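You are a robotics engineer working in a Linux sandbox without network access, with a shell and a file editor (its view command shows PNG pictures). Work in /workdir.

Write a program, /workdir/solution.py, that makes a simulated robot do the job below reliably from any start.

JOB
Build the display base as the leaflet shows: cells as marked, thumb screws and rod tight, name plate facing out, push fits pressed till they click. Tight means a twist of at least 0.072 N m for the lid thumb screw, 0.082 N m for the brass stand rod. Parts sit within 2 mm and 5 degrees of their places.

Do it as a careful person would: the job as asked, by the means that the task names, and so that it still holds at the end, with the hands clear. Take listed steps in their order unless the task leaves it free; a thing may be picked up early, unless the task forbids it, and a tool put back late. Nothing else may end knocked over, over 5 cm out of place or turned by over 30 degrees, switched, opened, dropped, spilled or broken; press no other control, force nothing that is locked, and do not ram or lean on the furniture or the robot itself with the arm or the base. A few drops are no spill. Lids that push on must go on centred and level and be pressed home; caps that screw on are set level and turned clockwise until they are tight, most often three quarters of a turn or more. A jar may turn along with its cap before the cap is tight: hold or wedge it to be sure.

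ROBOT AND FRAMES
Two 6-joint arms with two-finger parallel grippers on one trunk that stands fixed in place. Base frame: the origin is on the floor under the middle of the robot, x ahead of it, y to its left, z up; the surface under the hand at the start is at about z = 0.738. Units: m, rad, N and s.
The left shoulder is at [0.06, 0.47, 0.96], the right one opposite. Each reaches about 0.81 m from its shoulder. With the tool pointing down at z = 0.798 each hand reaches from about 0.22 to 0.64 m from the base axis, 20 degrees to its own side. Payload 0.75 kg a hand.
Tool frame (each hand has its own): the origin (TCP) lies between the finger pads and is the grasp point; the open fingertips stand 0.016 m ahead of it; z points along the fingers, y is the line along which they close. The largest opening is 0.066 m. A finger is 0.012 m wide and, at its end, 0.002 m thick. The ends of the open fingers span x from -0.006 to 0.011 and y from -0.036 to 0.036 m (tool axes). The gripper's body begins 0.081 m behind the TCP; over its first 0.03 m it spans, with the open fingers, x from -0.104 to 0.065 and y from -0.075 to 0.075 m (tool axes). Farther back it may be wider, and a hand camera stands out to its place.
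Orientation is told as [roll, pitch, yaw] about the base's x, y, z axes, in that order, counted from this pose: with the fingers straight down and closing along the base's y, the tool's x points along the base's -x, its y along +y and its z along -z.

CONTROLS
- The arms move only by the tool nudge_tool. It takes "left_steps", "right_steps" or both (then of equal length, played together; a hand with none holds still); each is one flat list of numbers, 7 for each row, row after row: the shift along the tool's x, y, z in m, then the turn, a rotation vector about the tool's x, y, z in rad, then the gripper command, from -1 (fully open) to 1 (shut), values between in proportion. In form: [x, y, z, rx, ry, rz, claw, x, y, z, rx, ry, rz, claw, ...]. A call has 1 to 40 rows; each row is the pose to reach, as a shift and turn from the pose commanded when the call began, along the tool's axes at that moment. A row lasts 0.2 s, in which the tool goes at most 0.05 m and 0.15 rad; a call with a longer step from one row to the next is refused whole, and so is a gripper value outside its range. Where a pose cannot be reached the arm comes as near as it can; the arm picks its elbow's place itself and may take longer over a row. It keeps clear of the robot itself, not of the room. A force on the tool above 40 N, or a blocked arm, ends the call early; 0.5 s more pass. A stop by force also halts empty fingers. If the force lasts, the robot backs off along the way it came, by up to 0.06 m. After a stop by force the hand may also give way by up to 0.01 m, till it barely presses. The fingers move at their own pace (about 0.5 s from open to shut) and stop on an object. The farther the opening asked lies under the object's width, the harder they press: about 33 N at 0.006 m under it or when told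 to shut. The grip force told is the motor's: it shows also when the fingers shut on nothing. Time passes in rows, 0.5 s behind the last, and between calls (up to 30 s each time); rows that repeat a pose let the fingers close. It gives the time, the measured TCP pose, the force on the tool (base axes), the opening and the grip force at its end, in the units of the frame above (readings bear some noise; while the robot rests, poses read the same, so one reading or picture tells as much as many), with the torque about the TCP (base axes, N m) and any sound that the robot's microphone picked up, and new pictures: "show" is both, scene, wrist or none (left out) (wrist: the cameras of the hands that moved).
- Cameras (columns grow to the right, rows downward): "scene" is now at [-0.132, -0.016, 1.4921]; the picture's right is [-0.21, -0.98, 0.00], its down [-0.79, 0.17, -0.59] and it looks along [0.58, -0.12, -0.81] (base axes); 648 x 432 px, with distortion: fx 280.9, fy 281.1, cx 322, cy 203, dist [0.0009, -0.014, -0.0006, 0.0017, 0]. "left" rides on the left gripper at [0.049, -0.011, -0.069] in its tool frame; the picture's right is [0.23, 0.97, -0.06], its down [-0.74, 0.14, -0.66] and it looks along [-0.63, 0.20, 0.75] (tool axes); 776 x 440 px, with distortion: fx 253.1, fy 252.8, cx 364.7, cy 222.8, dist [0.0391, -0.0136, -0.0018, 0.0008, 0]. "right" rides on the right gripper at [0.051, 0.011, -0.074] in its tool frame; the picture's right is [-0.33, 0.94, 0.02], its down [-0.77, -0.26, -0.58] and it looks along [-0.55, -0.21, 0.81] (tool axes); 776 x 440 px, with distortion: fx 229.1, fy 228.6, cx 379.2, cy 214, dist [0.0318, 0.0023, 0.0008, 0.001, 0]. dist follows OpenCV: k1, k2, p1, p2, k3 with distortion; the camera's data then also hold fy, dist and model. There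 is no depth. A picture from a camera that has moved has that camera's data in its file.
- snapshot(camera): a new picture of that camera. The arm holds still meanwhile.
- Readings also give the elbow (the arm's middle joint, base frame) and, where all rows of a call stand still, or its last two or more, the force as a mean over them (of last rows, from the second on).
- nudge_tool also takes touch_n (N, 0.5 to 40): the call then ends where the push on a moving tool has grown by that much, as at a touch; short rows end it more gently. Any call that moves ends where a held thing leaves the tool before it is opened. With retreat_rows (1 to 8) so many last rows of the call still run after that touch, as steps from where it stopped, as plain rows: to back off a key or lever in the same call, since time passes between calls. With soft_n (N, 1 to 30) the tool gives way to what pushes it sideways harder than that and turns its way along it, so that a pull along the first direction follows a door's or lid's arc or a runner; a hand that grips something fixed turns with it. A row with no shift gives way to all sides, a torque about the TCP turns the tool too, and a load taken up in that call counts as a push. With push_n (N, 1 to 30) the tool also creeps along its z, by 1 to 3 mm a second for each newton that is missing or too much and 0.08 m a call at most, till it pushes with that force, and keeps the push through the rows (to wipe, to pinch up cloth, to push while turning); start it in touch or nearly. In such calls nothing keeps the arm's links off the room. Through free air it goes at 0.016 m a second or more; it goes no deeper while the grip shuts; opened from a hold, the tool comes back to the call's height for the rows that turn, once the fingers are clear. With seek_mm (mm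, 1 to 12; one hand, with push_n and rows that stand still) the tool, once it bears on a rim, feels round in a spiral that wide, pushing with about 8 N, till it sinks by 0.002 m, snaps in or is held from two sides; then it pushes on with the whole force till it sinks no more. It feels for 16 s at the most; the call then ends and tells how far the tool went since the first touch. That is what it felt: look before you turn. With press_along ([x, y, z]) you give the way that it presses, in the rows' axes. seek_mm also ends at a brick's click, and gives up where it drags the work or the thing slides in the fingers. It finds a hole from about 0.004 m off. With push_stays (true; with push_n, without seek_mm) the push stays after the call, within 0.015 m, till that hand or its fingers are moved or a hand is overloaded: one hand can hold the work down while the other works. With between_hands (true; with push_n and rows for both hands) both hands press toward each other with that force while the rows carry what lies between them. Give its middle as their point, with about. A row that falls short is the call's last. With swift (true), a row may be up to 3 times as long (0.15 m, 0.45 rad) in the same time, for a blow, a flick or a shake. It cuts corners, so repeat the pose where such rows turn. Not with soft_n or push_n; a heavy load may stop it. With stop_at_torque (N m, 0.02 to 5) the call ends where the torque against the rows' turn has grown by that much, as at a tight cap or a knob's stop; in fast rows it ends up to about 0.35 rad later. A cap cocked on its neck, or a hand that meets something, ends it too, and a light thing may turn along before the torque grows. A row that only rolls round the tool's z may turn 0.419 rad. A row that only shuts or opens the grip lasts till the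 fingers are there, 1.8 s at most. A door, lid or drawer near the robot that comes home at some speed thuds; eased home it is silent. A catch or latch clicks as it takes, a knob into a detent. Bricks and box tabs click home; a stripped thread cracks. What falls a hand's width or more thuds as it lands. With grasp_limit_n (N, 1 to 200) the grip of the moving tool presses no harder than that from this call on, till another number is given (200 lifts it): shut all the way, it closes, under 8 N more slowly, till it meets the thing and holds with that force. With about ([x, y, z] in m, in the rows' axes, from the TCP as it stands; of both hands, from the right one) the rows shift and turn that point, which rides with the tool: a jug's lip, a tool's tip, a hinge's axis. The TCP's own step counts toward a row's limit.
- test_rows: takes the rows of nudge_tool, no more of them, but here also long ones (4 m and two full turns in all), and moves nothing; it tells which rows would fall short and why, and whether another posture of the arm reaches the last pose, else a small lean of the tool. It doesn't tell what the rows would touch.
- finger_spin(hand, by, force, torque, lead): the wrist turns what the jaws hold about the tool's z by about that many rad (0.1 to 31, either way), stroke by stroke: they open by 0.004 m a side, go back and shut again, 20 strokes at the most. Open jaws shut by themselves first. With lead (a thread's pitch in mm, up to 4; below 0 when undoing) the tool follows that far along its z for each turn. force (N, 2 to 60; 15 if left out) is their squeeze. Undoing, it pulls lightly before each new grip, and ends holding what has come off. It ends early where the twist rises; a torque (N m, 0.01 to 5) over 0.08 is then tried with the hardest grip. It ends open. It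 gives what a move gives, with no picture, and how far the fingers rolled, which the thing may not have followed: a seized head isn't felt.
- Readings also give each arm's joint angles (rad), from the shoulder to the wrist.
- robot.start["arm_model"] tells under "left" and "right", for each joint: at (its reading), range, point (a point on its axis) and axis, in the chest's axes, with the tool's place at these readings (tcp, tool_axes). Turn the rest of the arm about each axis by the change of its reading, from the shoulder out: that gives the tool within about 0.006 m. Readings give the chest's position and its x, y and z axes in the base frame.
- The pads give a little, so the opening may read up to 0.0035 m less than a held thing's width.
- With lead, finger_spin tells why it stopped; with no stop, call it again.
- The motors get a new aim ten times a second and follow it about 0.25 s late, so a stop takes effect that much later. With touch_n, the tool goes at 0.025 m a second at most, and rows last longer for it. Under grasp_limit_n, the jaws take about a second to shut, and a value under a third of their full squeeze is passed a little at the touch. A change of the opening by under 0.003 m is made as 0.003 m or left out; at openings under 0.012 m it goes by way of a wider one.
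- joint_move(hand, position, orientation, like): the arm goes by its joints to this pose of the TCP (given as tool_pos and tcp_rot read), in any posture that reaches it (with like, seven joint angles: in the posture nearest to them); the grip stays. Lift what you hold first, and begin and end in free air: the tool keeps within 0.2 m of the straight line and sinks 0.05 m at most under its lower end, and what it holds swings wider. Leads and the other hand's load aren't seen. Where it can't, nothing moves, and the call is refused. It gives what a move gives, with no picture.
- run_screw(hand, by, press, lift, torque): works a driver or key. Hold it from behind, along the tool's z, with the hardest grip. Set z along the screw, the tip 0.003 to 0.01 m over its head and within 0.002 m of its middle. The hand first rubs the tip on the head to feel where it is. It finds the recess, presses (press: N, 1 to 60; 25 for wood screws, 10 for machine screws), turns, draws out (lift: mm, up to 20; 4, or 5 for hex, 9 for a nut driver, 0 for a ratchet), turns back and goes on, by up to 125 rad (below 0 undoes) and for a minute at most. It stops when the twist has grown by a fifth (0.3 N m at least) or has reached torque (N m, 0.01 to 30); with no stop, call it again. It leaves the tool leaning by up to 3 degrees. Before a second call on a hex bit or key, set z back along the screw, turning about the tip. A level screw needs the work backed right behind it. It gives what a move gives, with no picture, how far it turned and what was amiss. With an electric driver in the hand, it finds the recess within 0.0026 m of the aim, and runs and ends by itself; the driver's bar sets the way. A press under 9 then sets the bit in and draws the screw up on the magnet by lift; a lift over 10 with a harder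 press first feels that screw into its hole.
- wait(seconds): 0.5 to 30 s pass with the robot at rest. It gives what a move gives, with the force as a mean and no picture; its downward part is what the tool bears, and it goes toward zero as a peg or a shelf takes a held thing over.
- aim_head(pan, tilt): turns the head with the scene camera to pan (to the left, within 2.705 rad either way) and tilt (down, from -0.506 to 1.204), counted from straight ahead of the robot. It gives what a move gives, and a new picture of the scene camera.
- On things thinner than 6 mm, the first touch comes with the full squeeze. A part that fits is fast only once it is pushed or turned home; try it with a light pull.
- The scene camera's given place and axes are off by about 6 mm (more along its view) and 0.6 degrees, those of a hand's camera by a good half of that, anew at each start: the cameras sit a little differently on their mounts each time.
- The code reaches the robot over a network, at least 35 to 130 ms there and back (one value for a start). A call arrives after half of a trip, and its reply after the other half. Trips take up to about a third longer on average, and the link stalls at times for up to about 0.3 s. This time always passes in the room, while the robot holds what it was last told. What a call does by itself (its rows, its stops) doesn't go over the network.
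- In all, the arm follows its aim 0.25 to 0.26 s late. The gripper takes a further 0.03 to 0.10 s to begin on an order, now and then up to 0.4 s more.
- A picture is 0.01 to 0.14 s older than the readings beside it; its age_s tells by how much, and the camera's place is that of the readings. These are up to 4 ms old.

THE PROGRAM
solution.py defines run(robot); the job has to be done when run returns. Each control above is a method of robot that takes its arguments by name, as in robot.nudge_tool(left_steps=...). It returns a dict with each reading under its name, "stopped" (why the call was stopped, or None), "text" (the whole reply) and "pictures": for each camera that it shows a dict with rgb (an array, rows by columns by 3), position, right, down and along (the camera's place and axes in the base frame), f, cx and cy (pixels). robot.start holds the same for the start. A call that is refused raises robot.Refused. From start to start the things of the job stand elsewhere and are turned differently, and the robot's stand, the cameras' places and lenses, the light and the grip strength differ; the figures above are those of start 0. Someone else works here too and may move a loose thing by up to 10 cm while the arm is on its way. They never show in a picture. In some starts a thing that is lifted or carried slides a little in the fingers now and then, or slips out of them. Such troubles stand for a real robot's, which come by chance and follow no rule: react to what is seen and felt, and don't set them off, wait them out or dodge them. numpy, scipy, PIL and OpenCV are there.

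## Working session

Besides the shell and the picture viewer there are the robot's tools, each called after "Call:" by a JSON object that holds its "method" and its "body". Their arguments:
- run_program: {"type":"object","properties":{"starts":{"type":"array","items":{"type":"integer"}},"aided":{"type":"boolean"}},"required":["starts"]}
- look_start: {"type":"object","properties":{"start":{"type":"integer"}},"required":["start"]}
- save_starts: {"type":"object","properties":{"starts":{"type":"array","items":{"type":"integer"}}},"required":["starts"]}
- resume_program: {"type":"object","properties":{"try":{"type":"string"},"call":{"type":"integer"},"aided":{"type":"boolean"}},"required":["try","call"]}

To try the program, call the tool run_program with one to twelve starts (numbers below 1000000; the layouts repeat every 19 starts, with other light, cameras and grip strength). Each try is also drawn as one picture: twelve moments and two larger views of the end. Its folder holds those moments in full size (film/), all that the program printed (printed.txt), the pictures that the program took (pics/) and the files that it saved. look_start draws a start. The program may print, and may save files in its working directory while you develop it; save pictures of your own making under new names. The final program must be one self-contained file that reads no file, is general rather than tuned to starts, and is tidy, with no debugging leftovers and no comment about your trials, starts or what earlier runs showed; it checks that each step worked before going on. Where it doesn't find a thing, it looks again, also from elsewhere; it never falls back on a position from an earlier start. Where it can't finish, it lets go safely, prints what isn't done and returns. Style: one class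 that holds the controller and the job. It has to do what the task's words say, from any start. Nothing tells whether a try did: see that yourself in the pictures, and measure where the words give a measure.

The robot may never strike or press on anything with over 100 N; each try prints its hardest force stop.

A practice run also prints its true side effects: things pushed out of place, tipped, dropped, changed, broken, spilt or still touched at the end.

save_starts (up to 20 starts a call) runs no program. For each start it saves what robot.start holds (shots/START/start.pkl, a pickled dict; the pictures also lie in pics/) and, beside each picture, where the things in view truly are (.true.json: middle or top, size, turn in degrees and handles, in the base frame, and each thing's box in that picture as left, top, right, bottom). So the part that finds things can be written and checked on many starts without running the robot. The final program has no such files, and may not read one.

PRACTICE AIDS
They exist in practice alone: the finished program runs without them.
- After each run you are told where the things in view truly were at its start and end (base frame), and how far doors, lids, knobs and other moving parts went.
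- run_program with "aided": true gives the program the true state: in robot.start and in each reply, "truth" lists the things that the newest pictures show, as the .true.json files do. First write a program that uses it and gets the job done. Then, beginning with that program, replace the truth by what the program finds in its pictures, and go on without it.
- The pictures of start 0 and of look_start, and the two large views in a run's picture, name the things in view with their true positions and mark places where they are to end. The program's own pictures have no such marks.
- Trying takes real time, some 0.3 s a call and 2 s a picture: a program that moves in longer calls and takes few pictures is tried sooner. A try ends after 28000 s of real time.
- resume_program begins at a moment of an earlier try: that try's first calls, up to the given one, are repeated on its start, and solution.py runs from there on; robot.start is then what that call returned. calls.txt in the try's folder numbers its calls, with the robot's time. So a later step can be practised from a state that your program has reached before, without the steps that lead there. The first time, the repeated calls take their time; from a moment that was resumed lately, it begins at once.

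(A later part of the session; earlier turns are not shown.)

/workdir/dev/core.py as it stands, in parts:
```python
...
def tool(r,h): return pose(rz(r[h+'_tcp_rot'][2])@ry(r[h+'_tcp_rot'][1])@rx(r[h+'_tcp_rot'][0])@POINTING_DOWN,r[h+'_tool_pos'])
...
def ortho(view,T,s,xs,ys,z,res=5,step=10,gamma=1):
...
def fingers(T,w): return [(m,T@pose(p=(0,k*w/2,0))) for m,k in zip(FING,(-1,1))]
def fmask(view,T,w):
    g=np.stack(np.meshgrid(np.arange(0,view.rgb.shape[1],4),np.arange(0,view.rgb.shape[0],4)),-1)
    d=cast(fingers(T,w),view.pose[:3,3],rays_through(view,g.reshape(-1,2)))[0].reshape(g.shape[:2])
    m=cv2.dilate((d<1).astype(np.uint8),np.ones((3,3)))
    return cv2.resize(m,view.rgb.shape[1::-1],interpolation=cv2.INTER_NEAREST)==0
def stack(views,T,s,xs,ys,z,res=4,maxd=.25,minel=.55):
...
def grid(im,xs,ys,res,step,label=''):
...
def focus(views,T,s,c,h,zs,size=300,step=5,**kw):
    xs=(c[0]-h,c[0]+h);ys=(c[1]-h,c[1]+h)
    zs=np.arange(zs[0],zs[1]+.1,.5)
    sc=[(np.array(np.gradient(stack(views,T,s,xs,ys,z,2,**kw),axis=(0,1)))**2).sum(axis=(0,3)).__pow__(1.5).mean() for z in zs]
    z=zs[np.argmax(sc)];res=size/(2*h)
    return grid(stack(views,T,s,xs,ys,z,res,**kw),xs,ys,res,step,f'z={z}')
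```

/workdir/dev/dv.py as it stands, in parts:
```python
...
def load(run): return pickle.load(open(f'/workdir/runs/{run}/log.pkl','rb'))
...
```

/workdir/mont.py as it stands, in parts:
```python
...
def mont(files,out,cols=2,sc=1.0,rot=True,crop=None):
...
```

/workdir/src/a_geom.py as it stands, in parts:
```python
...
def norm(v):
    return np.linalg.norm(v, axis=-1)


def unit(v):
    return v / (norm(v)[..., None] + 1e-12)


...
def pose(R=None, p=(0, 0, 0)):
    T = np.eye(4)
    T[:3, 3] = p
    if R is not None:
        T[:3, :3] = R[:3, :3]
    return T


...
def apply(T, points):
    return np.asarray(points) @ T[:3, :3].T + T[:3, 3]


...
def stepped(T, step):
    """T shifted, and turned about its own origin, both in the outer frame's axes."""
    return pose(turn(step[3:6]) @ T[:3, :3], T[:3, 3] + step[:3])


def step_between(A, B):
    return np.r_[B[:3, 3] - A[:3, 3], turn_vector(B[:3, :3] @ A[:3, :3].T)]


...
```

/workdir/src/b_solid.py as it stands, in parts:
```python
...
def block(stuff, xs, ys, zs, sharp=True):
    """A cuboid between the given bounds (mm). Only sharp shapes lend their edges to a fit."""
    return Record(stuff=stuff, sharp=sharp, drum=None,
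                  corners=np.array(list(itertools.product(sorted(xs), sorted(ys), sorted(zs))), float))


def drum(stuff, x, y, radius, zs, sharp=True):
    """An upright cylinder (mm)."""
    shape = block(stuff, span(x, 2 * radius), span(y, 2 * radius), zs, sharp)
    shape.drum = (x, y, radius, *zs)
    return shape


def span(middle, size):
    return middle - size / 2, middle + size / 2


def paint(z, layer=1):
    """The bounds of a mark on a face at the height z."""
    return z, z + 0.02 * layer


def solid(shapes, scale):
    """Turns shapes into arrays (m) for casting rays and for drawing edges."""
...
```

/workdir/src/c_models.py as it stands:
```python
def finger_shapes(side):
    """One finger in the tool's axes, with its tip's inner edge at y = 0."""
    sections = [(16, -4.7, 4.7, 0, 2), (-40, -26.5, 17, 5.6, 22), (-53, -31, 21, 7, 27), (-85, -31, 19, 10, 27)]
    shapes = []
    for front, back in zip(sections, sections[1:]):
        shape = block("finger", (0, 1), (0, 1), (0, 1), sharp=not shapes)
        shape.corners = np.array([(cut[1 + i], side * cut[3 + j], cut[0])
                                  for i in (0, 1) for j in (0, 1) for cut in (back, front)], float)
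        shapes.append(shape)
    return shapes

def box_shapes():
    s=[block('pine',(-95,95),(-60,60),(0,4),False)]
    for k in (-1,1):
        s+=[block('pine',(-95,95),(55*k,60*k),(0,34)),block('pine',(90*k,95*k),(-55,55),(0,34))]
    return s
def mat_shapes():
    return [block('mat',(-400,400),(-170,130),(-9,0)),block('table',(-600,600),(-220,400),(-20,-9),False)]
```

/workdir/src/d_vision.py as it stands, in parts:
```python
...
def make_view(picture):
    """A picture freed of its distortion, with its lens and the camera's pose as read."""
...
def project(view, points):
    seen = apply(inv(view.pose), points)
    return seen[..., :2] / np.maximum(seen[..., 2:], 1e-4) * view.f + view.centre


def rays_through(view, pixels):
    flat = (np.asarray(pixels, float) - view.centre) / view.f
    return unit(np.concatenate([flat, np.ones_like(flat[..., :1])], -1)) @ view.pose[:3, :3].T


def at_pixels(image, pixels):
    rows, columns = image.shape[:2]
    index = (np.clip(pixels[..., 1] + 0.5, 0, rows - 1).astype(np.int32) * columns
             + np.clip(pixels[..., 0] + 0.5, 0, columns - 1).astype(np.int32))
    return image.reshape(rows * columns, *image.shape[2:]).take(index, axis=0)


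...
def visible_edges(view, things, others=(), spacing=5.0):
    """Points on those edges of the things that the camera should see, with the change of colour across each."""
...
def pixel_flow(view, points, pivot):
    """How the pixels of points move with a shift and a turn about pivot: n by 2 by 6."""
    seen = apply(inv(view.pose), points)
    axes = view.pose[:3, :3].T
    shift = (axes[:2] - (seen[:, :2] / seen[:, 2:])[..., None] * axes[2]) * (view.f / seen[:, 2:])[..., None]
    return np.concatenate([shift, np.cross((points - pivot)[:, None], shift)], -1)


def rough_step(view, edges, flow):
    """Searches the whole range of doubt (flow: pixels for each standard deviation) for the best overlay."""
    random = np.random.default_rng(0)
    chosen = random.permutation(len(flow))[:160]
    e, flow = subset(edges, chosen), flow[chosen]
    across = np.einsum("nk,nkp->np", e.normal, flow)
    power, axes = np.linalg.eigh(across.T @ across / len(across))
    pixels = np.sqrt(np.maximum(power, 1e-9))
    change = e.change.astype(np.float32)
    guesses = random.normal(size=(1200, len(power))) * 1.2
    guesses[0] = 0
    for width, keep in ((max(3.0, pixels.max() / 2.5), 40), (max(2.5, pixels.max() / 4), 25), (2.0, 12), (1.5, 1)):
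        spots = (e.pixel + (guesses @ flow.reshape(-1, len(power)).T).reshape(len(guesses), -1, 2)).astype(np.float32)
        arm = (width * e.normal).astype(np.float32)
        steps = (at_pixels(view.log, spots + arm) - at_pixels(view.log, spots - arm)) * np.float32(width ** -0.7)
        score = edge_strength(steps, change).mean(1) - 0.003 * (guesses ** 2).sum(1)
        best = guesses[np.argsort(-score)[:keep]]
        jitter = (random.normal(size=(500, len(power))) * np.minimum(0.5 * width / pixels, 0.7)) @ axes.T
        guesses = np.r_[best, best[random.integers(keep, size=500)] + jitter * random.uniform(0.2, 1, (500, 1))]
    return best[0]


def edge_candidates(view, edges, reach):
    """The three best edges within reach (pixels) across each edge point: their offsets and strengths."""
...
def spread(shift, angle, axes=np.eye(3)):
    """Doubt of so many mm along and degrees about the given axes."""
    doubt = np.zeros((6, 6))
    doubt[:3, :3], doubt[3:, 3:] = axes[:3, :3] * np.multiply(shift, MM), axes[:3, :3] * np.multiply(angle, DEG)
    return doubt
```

View /workdir/tmp/a.png

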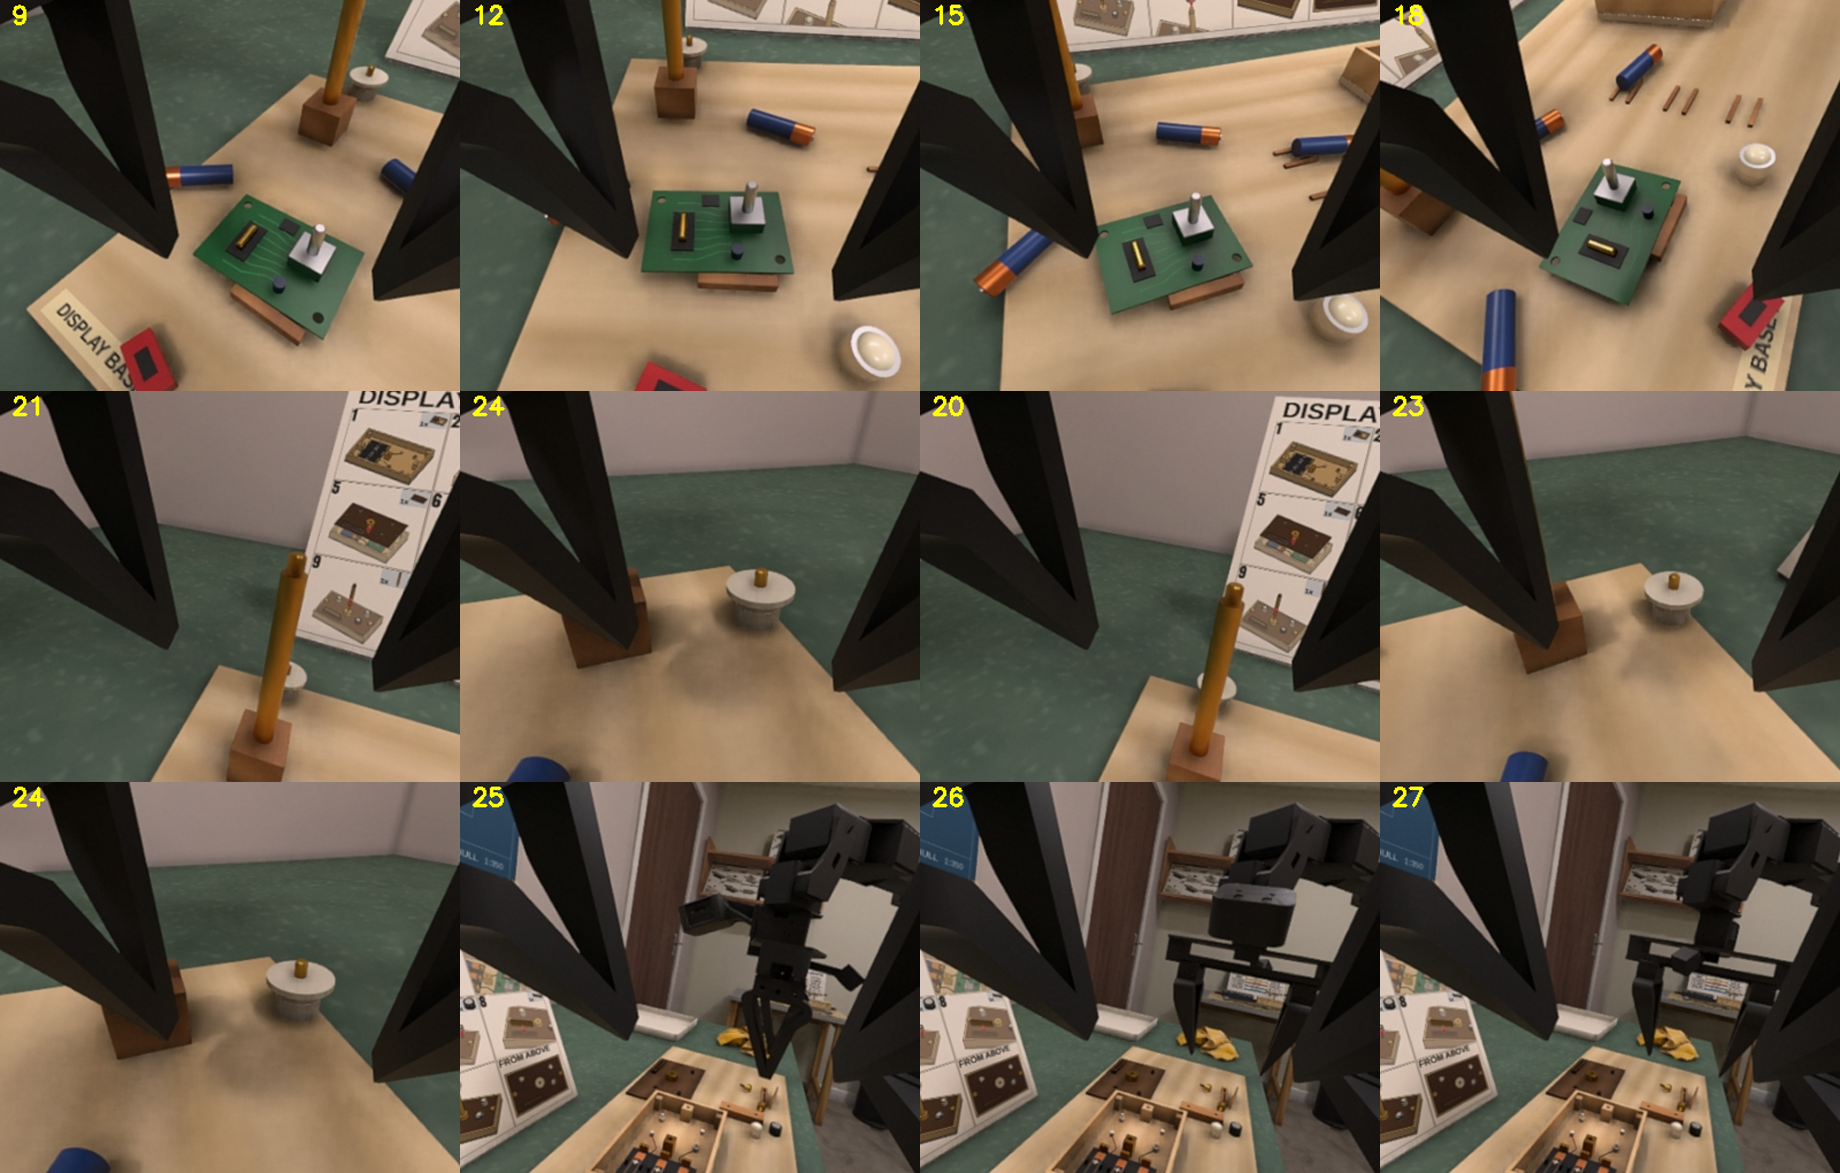

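```bash
cd /workdir; python3 - <<'E'
s=open('src/c_models.py').read()
s=s[:s.index('def box_shapes')]+'''
def box_shapes():
    shapes = [block("pine", (-95, 95), (-60, 60), (0, 8), sharp=False),
              block("brass", (-7, 7), (-7, 7), (8, 29)), drum("black", 0, 0, 3.2, paint(29)),
              block("holder", (-70.5, -13.5), (-41.5, 41.5), (8, 12))]
    for k in (-1, 1):
        shapes += [block("pine", (-95, 95), (55 * k, 60 * k), (0, 34)),
                   block("pine", (90 * k, 95 * k), (-55, 55), (0, 34)),
                   block("pine", (74 * k, 90 * k), (-8, 8), (8, 29.5)), drum("black", 82 * k, 0, 2.6, paint(29.5)),
                   block("pine", (80 * k, 90 * k), (45, 55), (8, 29.5)),
                   block("pine", (80 * k, 90 * k), (-55, -45), (8, 29.5)),
                   drum("white", 41 - 19 * k, 32 * k, 3.1, (8, 14)),
                   drum("grey", 41 + 19 * k, 32 * k, 4.5, (8, 14)),
                   drum("grey", 41 + 19 * k, 32 * k, 1.8, (14, 20), sharp=False)]
    for y in (-28, 0, 28):
        shapes += [block("brass", (-16.3, -13), span(y, 12), (12, 20.5)),
                   block("steel", (-71, -68), span(y, 12), (12, 20.5)),
                   block("copper", (-29.5, -19), span(y, 10), paint(12))]
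    return shapes

def mat_shapes():
    shapes = [block("mat", (-400, 400), (-170, 130), (-9, 0)),
              block("table", (-600, 600), (-220, 400), (-20, -9), sharp=False),
              block("beech", (138, 162), (-121, -44), (0, 14)),
              drum("black", 150, -58, 2.8, paint(14)), drum("black", 150, -107, 2.8, paint(14))]
    return shapes
'''
open('src/c_models.py','w').write(s)
E
cat > dev/data0.py <<'E'
import sys,time,os; sys.path.insert(0,'/workdir/dev')
from core import *
s=.977
KIT=pose(rz(-86*DEG),(.488,-.09,.7467))
def mountfit(pics,h):
    Ms=[]
    for p in pics[:12]:
        v=make_view(p['pic']);M=inv(tool(p['r'],h))@v.pose;v.pose=M
        r=fit(v,fingers(np.eye(4),p['r'][h+'_width']),[],M[:3,3],spread(3,.3),3)
        Ms.append(step_between(M,inv(r.move)@M))
    return np.median(Ms,0)
def getviews(run,h,extra=(),refit=False,verbose=False,KIT=KIT,s=s):
    P=[p for p in load(run)['pics'] if p['cam']==h];fn=f'/workdir/tmp/V_{run}.pkl'
    V=pickle.load(open(fn,'rb')) if os.path.exists(fn) else None
    dm=mountfit(P,h)
    if verbose: print('mount',dm*[1e3,1e3,1e3,57,57,57])
    th=[(solid(box_shapes(),s),KIT),(solid(mat_shapes(),s),KIT)]+list(extra)
    views=[];off=[np.zeros(6)]
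    for i,p in enumerate(P):
        v=make_view(p['pic']);T0=tool(p['r'],h);M=stepped(inv(T0)@v.pose,dm);w=p['r'][h+'_width']
        T=V[i] if V else stepped(T0,np.median(off,0));v.pose=T@M
        if refit or not V:
            for k in range(1 if V else 2):
                r=fit(v,th,fingers(T,w),T[:3,3],spread(5,2.5) if i<3 and not k else spread(3,1),3,search=not V);T=inv(r.move)@T;v.pose=T@M
            off.append(step_between(T0,T));v.share=r.share
            if verbose: print(i,p['tag'],round(r.share,2),r.count,off[-1]*[1e3,1e3,1e3,57,57,57])
        v.T=T;v.T0=T0;v.w=w;v.tag=p['tag'];v.r=p['r'];v.cmd=p['cmd'][h];v.valid&=fmask(v,T,w);v.log=v.log.astype(np.float16);views.append(v)
    pickle.dump([v.T for v in views],open(fn,'wb'))
    return views
E
cat > tmp/t2.py <<'E'
import sys; sys.path.insert(0,'/workdir/dev')
from data0 import *
R=getviews('004_start0','right')[:56];L=getviews('006_start0','left',verbose=True)
ims=[]
for i,Q in ((25,rx(-np.pi/2)),(26,rz(np.pi/2)@rx(-np.pi/2))):
    T=stepped(tool(L[i].r,'right'),np.array([-.002,.004,.001,.014,-.01,-.033]))
    ims.append(ortho(L[i],T@pose(Q),1,(-130,110),(-30,200),0,3.2,20,.5))
xs,ys=(-370,-130),(-150,60)
ims.append(grid(stack(L[:20],KIT,s,xs,ys,3,3.2,.4),xs,ys,3.2,20))
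LID=pose(rz(95*DEG),(.566,-.283,.7467))
xs,ys=(-95,95),(-60,60)
ims.append(np.vstack([grid(stack(R[30:40],LID,s,xs,ys,z,4,.4),xs,ys,4,10)[a:] for z,a in ((4,0),(10,250))]))
mont(ims,'tmp/a.png',2,1,False)
E
export OMP_NUM_THREADS=1 OPENBLAS_NUM_THREADS=1; python3 tmp/t2.py
```

```text
mount [-2.47  0.88 -0.85 -0.2   0.78 -0.48]
0 wide 0.88 418 [-1.42 -0.82  9.87 -4.    3.01  3.43]
1 wide 0.84 252 [-6.2  -2.71  7.   -3.96  2.83  3.85]
2 wide 0.93 502 [-2.83  1.45 14.35 -4.56  1.72  2.8 ]
3 wide 0.87 524 [-7.78  1.35  3.95 -5.18  2.33  4.4 ]
4 wide 0.93 553 [-4.48  4.68  1.42 -5.17  2.46  2.89]
5 wide 0.92 381 [-0.83  4.9   0.93 -5.05  3.26  2.7 ]
6 wide 0.96 238 [-2.01  5.   -1.98 -4.8   3.45  2.96]
7 wide 0.82 316 [ 0.43  7.06  7.06 -5.32  0.98  4.7 ]
8 board 0.87 61 [ 0.92  0.38  5.97 -2.32  1.98  6.2 ]
9 board 0.87 67 [-7.3   0.61  2.32 -3.59  1.73  6.21]
10 board 0.97 76 [-6.31  0.42  3.86 -3.59  1.59  6.24]
11 board 0.96 64 [-8.05 -0.19  3.19 -3.6   1.75  5.95]
12 board 0.98 60 [-6.86  1.08  3.43 -3.56  1.65  6.38]
13 board 0.91 98 [-8.58  2.56  2.1  -3.65  1.82  6.22]
14 board 0.92 58 [-7.55  2.34  2.89 -3.66  1.65  6.44]
15 board 0.89 109 [-7.56  2.15  3.08 -3.87  1.76  6.26]
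16 board 0.76 370 [-6.96  3.06  2.43 -3.95  1.62  6.3 ]
17 board 0.84 262 [-9.09  2.72  1.92 -3.83  2.08  5.92]
18 board 0.81 288 [-8.99  5.55  0.41 -3.93  2.1   6.1 ]
19 board 0.81 254 [-9.38  7.61 -0.92 -3.9   2.43  5.96]
20 rod 0.94 52 [-8.23  5.2   2.56 -4.06  2.74  5.98]
21 rod 0.94 53 [-8.4   5.3   2.46 -3.9   2.76  6.21]
22 rod 0.86 79 [-8.4   2.03 -5.33 -3.55  2.82  4.79]
23 mount 0.85 55 [-7.55 -0.44 -1.93 -4.02  2.11  4.68]
24 mount 0.82 49 [-8.17 -0.65 -3.58 -3.97  2.07  4.68]
25 other 0.86 494 [ 5.23  5.9   9.71 -5.22  2.43  4.76]
26 other 0.87 494 [ 5.21  5.87  9.68 -5.23  2.41  4.75]
27 other 0.87 493 [ 5.2   5.89  9.7  -5.23  2.41  4.75]
```

View /workdir/tmp/a.png

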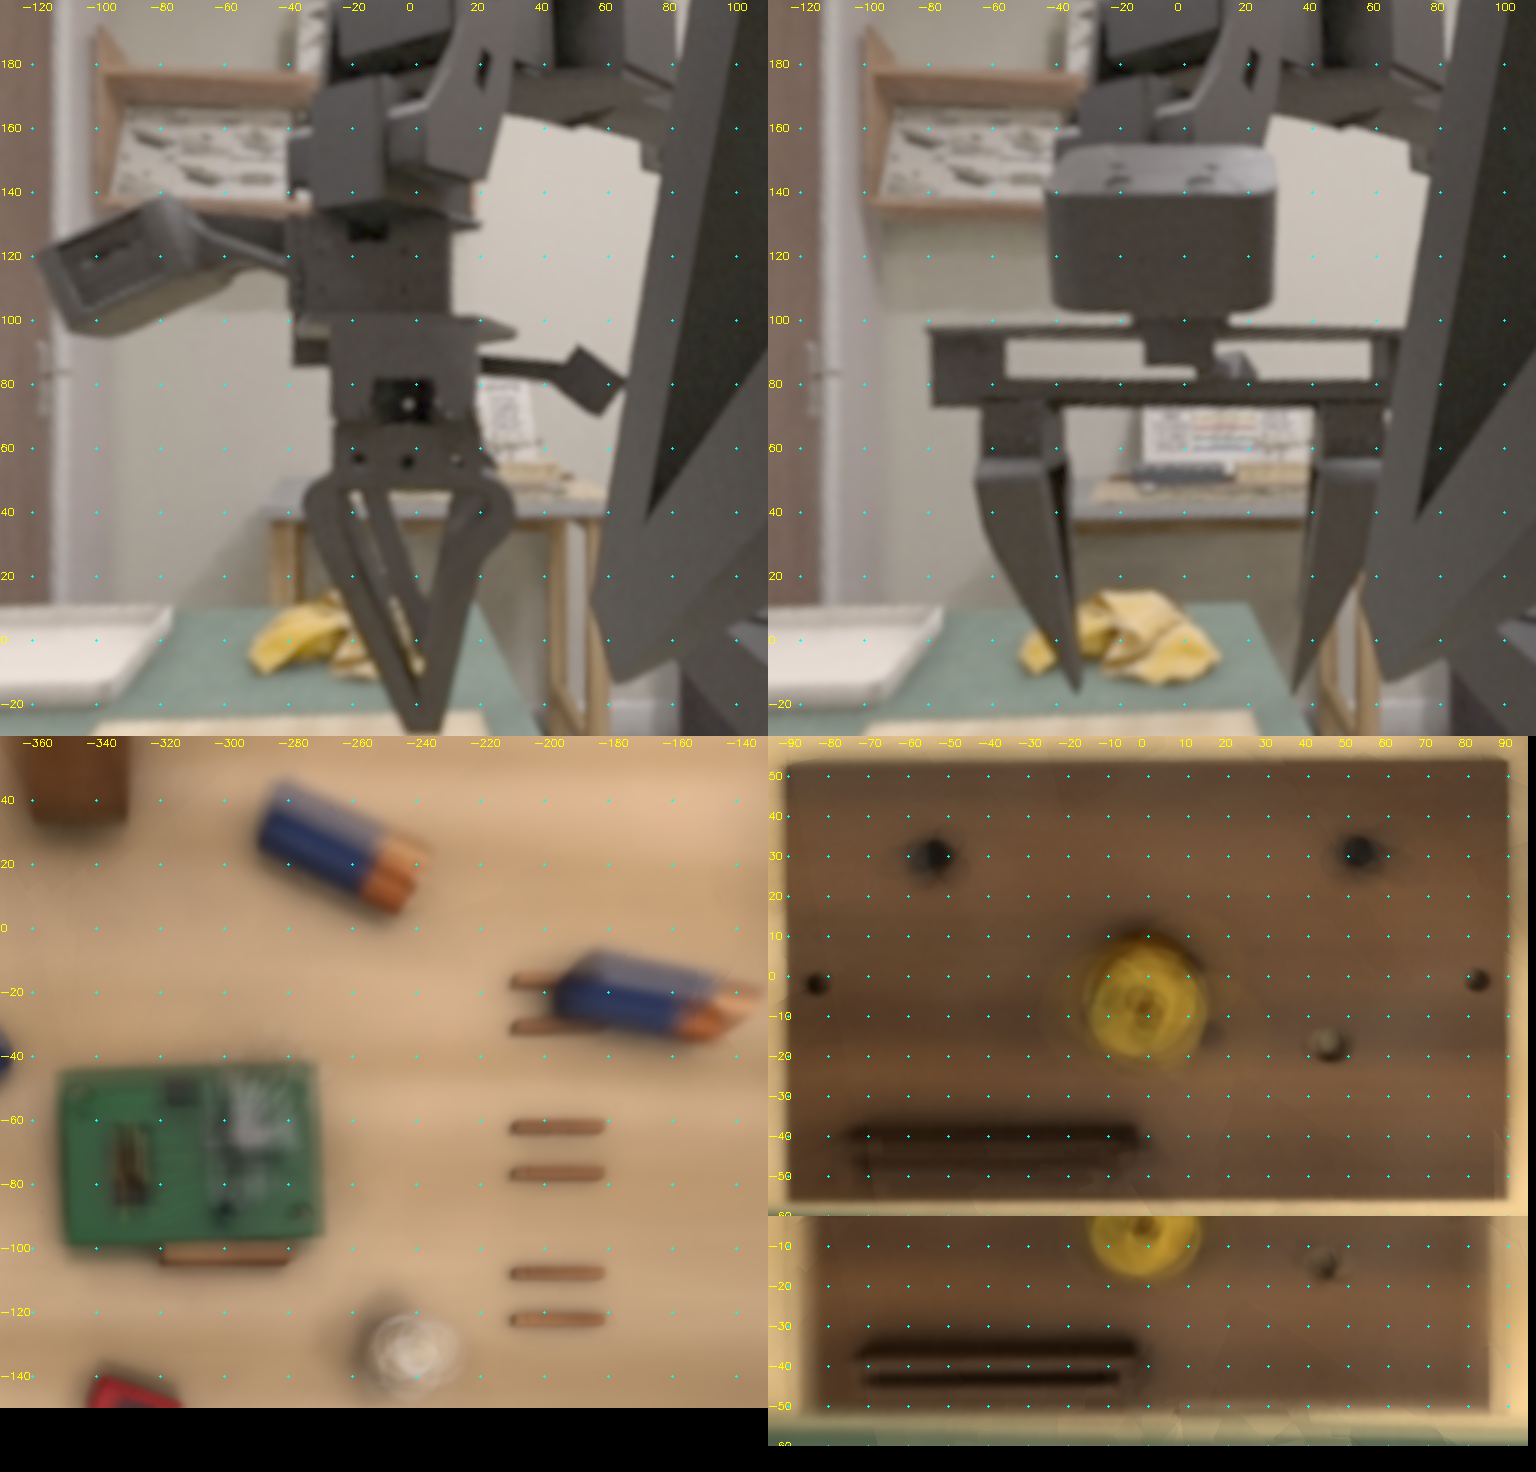

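```bash
cd /workdir; python3 - <<'E'
s=open('src/c_models.py').read()
s=s[:s.index('def mat_shapes')]+'''
def mat_shapes():
    shapes = [block("mat", (-400, 400), (-170, 130), (-9, 0)),
              block("table", (-600, 600), (-220, 400), (-20, -9), sharp=False),
              block("beech", (138, 162), (-121, -44), (0, 14)),
              drum("black", 150, -58, 2.8, paint(14)), drum("black", 150, -107, 2.8, paint(14)),
              block("beech", (209, 281), (-126, -114), (0, 8.5)), block("black", (213, 277), (-122, -118), paint(8.5)),
              block("beech", (-360, -330), (33.5, 63.5), (0, 26.5))]
    shapes += [block("beech", (-211, -182), span(y, 3.5), (0, 3)) for y in (-16.5, -31, -62, -76.5, -107.5, -122)]
    shapes += [block("beech", (-320, -282), span(y, 6), (0, 7.5)) for y in (-102, -48)]
    return shapes

def lid_shapes():
    return [block("walnut", (-89.5, 89.5), (-54.5, 54.5), (0, 4.5)),
            drum("brass", 0, 0, 13, (4.5, 18)), drum("black", 0, 0, 3.6, paint(18)),
            drum("black", -52, 32, 3.5, (4.5, 12)), drum("black", 52, 32, 3.5, (4.5, 12)),
            drum("unknown", -82, 0, 2.7, paint(4.5)), drum("unknown", 82, 0, 2.7, paint(4.5)),
            drum("unknown", 46, -16, 4, paint(4.5)),
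            block("walnut", (-72, -4), (-46, -36), (4.5, 11)), block("black", (-69.5, -6.5), (-43, -39), paint(11))]

def board_shapes():
    return [block("green", (-26, 26), (-38, 38), (0, 1.6)),
            drum("unknown", -19, -32, 2.6, paint(1.6)), drum("unknown", 19, 32, 2.6, paint(1.6))]
'''
open('src/c_models.py','w').write(s)
E
cat >> dev/data0.py <<'E'
def ba(views,shapes,T,others,s,name='',reach=4,move=True,show=True,prior=1.0):
    """shape + pose refinement; prints suggested bounds"""
    import copy
    shapes=sorted(copy.deepcopy(shapes),key=lambda q:q.drum is not None)
    def getp(q): return np.array([*q.drum,0.]) if q.drum else np.c_[q.corners.min(0),q.corners.max(0)].ravel()
    P0=np.array([getp(q) for q in shapes]);P=P0.copy();n=len(shapes)
    flat=np.array([np.ptp(q.corners[:,2])<.2 for q in shapes])
    def rows(shapes,T,blur):
        m=solid(shapes,s);A=[];b=[];W=[];J=[]
        for v in views:
            try: e=visible_edges(v,[(m,T)],others,3)
            except Exception as ex: continue
            if len(e.pixel)<3: continue
            o,st=edge_candidates(v,e,reach);bl=st*np.exp(-.5*(o/blur)**2);bl/=(bl.sum(1)+.2)[:,None];bl*=np.where(e.alone,1,.2)[:,None]
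            fl=np.einsum('nk,nkp->np',e.normal,pixel_flow(v,e.point,T[:3,3]));g=fl[:,:3]@T[:3,:3]*s*MM
            X=apply(inv(T),e.point)/s/MM;a=np.zeros((len(X),n,6))
            for i,(x,k) in enumerate(zip(X,e.shape)):
                p=getp(shapes[k])
                if shapes[k].drum:
                    a[i,k,:2]=g[i,:2];a[i,k,2]=g[i,:2]@unit(x[:2]-p[:2])
                    for j in(3,4): a[i,k,j]=g[i,2]*(abs(x[2]-p[j])<1e-4)
                else:
                    for j in range(6): a[i,k,j]=g[i,j//2]*(abs(x[j//2]-p[j])<1e-4)
            A.append(a.reshape(len(X),-1));J.append(fl);W.append(bl.sum(1));b.append((bl*o).sum(1))
        return map(np.concatenate,(A,J,W,b))
    if move:
        for blur in (3,3,2,2,1.5,1,1):
            A,J,W,b=rows(shapes,T,blur);k=[0,1,5] if move=='flat' else list(range(6))
            d=np.zeros(6);d[k]=np.linalg.solve((J[:,k].T*W)@J[:,k]+np.eye(len(k))*100,J[:,k].T@b);T=stepped(T,d)
    if not show: return T
    cur=shapes
    for blur in (2.5,2,1.5,1.2,1,1):
        A,J,W,b=rows(cur,T,blur);H=(A.T*W)@A+np.eye(6*n)/prior**2
        Pc=np.array([getp(q) for q in cur])
        P=Pc+np.linalg.solve(H,A.T@b-(Pc-P0).ravel()/prior**2).reshape(n,6);cur=[]
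        for q,p,f in zip(shapes,P,flat):
            top=p[4] if q.drum else p[5]
            if f:
                c=(p[:2] if q.drum else (p[:2].mean(),p[2:4].mean()))
                tops=[(pp[4] if qq.drum else pp[5]) for qq,pp,ff in zip(shapes,P,flat) if not ff and (qq.corners.min(0)[:2]<c).all() and (qq.corners.max(0)[:2]>c).all()]
                top=min(tops,key=lambda t:abs(t-top))
            cur.append(drum(q.stuff,*p[:3],paint(top) if f else p[3:5],q.sharp) if q.drum else block(q.stuff,p[:2],p[2:4],paint(top) if f else p[4:6],q.sharp))
    sd=np.sqrt(np.diag(np.linalg.inv(H))).reshape(n,6)
    print(name)
    for q,p,d in zip(shapes,P,sd):
        if q.sharp: print('  ','drum ' if q.drum else 'block',q.stuff,' '.join(f'{a:.2f}' if e<.15 else f'{a:.1f}?' if e<.5 else '-' for a,e in list(zip(p,d))[:5 if q.drum else 6]))
    return T
E
cat > tmp/t2.py <<'E'
import sys; sys.path.insert(0,'/workdir/dev')
from data0 import *
for f in('004_start0','006_start0'): os.remove(f'tmp/V_{f}.pkl')
R=getviews('004_start0','right')[:56];L=getviews('006_start0','left')[:26]
box=(solid(box_shapes(),s),KIT);mat=(solid(mat_shapes(),s),KIT)
ba(R[:30],box_shapes(),KIT,[mat],s,'box',3,False)
ba(R+L,mat_shapes(),KIT,[box],s,'mat',3,False)
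LID=ba(R,lid_shapes(),pose(rz(95*DEG),(.566,-.283,.7467)),[box,mat],s,'lid',3,'flat')
B=ba(L[8:20],board_shapes(),pose(rz(6*DEG),(.397,.209,.7545)),[box,mat],s,'board',5,True);print(B[:3]*[1,1,1,1000])
ims=[focus(L[8:20],B,s,c,h,zs,380) for c,h,zs in [((5,-16),14,(5,15)),((5,-16),8,(25,35)),((-2,18),16,(1,4)),((-2,18),16,(5,10)),((-17,-12),8,(5,14)),((19,5),10,(1,6))]]
F=pose(rz(-106*DEG),(.321,.22,.7467))
ims.append(focus(L[8:20],F,s,(0,0),18,(6,12),380))
ims.append(focus(L[8:20],pose(rz(-112*DEG),(.491,.169,.7467)),s,(0,0),30,(6,8),380,minel=.3))
mont(ims,'tmp/a.png',4,1,False)
E
export OMP_NUM_THREADS=1 OPENBLAS_NUM_THREADS=1; python3 tmp/t2.py
```

```text
box
   block brass -6.98 6.88 -6.92 7.10 7.9? 29.09
   block holder -71.02 -13.11 -42.02 42.00 8.10 12.02
   block pine -95.02 94.88 -59.93 -55.09 -0.3? 34.04
   block pine -94.98 -90.15 - 55.7? - 33.96
   block pine -89.96 -74.02 -7.86 8.02 7.9? 29.08
   block pine -90.0? -80.03 45.21 54.95 8.2? 28.9?
   block pine -89.99 -80.19 -55.06 -45.01 8.0? 29.03
   block pine -95.1? 94.99 55.14 59.87 - 34.00
   block pine 90.12 94.90 - 55.0? - 34.00
   block pine 74.05 89.89 -7.94 8.10 8.1? 29.03
   block pine 79.97 90.02 45.04 54.90 8.2? 29.03
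   block pine 80.06 89.79 -55.09 -44.99 8.1? 29.08
   block brass -16.24 -13.15 -33.98 -22.09 13.0? 20.9?
   block steel -70.85 -67.82 -33.94 -22.19 - 20.61
   block copper -29.52 -18.64 -33.39 -22.70 - 12.42
   block brass -16.18 -13.21 -5.88 6.0? - 20.9?
   block steel -71.17 -67.78 -6.06 5.96 - 20.6?
   block copper -29.52 -18.62 -5.45 5.38 - 12.4?
   block brass -16.22 -13.15 22.32 34.0? 13.9? 20.7?
   block steel -70.91 -67.86 22.3? 34.0? - 20.6?
   block copper -29.55 -18.65 22.61 33.40 - 12.3?
   drum  black -0.07 0.07 2.99 - 28.9?
   drum  black -82.1? 0.03 2.40 - 29.1?
   drum  white 59.99 -31.94 2.91 7.8? 14.1?
   drum  grey 21.94 -31.97 4.42 7.7? 14.0?
   drum  black 81.99 0.06 2.47 - 29.2?
   drum  white 21.89 32.03 2.95 7.8? 14.2?
   drum  grey 59.98 32.02 4.43 7.9? 14.2?
mat
   block mat -399.93 400.05 -169.97 129.87 - -0.01
   block beech 138.01 162.06 -120.35 -44.03 0.18 13.98
   block beech 208.95 281.05 -126.00 -113.73 0.72 8.43
   block black 213.40 276.7? -122.08 -118.13 - 8.27
   block beech -360.17 -330.13 33.69 63.87 0.17 26.75
   block beech -209.9? -181.3? -18.7? -14.36 0.5? 2.1?
   block beech -210.2? -181.1? -32.29 -28.2? 0.2? 1.5?
   block beech -209.5? -181.8? -63.66 -60.08 -0.1? 2.70
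   block beech -209.69 -181.7? -78.36 -74.56 0.1? 2.60
   block beech -210.3? -181.3? -109.79 -105.77 0.4? 2.2?
   block beech -210.3? -181.2? -124.37 -120.18 0.3? 2.0?
   block beech -320.37 -280.54 -105.21 -98.56 0.4? 8.42
   block beech -321.3? -282.9? -50.68 -46.03 - 7.65
   drum  black 150.02 -58.07 2.65 - 13.95
   drum  black 150.01 -106.34 2.62 - 14.06
lid
   block walnut -89.77 89.70 -54.38 54.60 -0.02 4.90
   block walnut -72.15 -2.32 -44.83 -35.22 - 12.37
   block black -68.1? -5.4? -41.64 -37.98 - 13.23
   drum  brass 0.08 0.06 12.84 9.74 17.69
   drum  black 0.05 0.21 3.09 - 18.13
   drum  black -51.90 32.14 3.61 5.04 12.97
   drum  black 52.16 32.17 3.62 4.9? 12.75
   drum  unknown -82.0? -0.0? 2.49 - 5.1?
   drum  unknown 82.20 0.01 2.53 - 5.03
   drum  unknown 45.81 -15.97 4.04 - 4.96
board
   block green -25.85 25.88 -37.96 37.98 -0.9? 1.74
   drum  unknown -18.7? -32.13 2.31 - 1.6?
   drum  unknown 18.9? 31.9? 1.99 - 1.2?
[[  0.99  -0.1   -0.   394.6 ]
 [  0.1    0.99   0.01 208.89]
 [  0.    -0.01   1.   754.52]]
```

View /workdir/tmp/a.png

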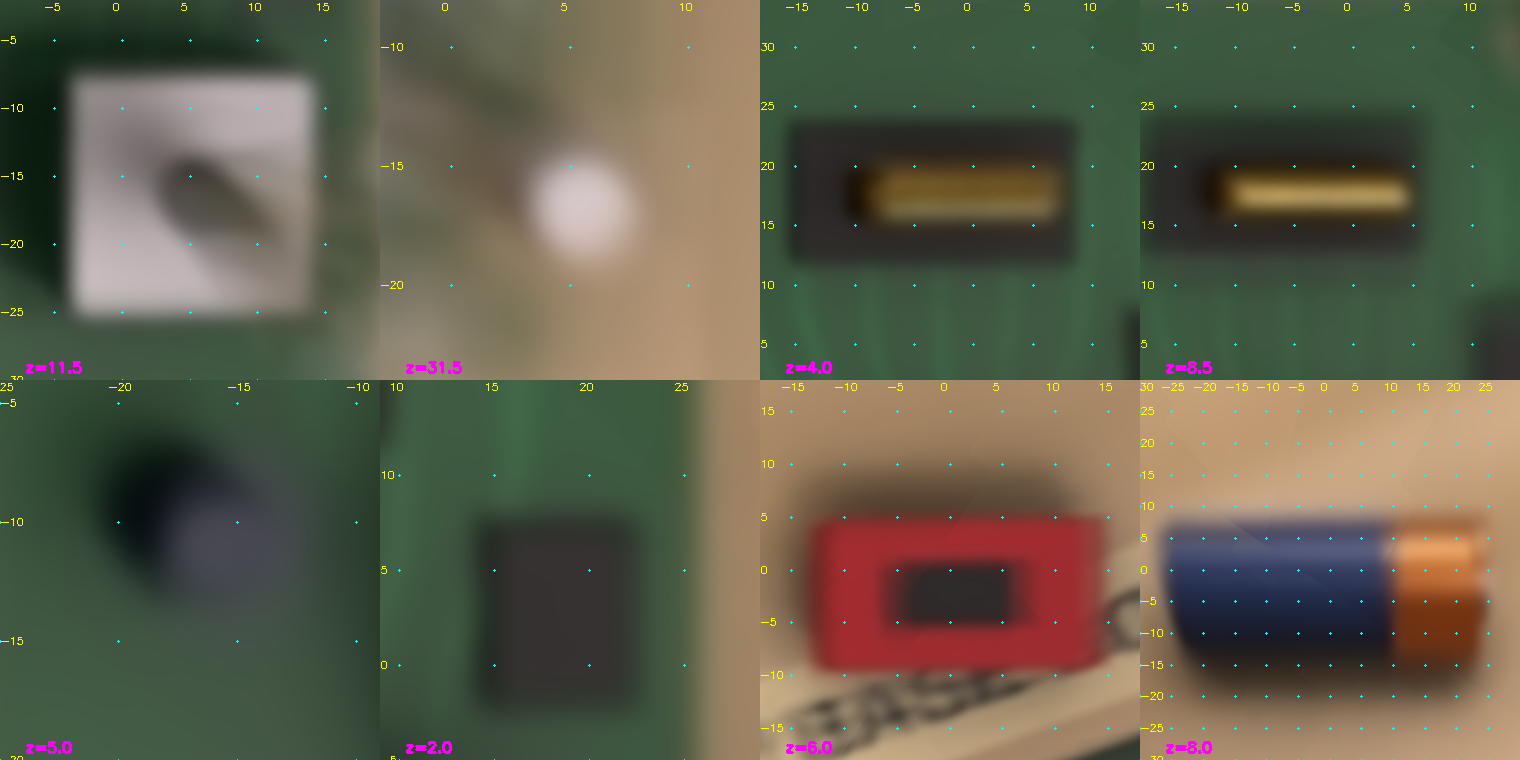

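```bash
cd /workdir; cat >> dev/data0.py <<'E'
def crops(views,p,rad,n=6,size=260,things=None,others=(),key=None):
    c=[]
    for i,v in enumerate(views):
        u=project(v,p);d=apply(inv(v.pose),p)
        if d[2]>0 and at_pixels(v.valid,u) and 20<u[1]<420: c.append((norm(d)*(1 if key is None else key(unit(v.pose[:3,3]-p))),i))
    out=[]
    for _,i in sorted(c)[:n]:
        v=views[i];z=unit(p-v.pose[:3,3]);x=unit(np.cross(z,UP));R=np.c_[x,np.cross(z,x),z]
        f=size/2*norm(p-v.pose[:3,3])/rad;w=Record(f=np.array([f,f]),centre=np.array([size/2,size/2]),pose=pose(R,v.pose[:3,3]))
        g=np.stack(np.meshgrid(np.arange(size),np.arange(size)),-1)
        im=cv2.remap(v.rgb,project(v,rays_through(w,g)+v.pose[:3,3]).astype(np.float32),None,cv2.INTER_CUBIC).clip(0,255).astype(np.uint8)[...,::-1].copy()
        if things:
            for q in project(w,visible_edges(v,things,others,2).point): cv2.circle(im,tuple(int(round(a)) for a in q),1,(0,255,0),-1)
        cv2.putText(im,str(i),(3,14),0,.5,(0,255,255),1);out.append(im)
    return out+[np.zeros((size,size,3),np.uint8)]*(n-len(out))
E
cat > tmp/t2.py <<'E'
import sys; sys.path.insert(0,'/workdir/dev')
from data0 import *
R=getviews('004_start0','right')[:56];L=getviews('006_start0','left')[:26]
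ims=[]
for V,p,r in [(R,(.426,-.347,.754),.018),(R,(.389,-.205,.757),.018),(R,(.36,-.229,.754),.018),(R,(.368,-.329,.758),.04),(R,(.566,-.283,.758),.02),(R,apply(KIT,np.array([22,-32,16])*s*MM),.012),(R,apply(KIT,np.array([-42,0,16])*s*MM),.036)]:
    ims+=crops(V,np.array(p),r,4,230)+crops(V,np.array(p),r,3,230,key=lambda d:d[2]**2)
mont(ims,'tmp/a.png',7,1,False)
E
export OMP_NUM_THREADS=1 OPENBLAS_NUM_THREADS=1; python3 tmp/t2.py
```

```text
(no output)
```

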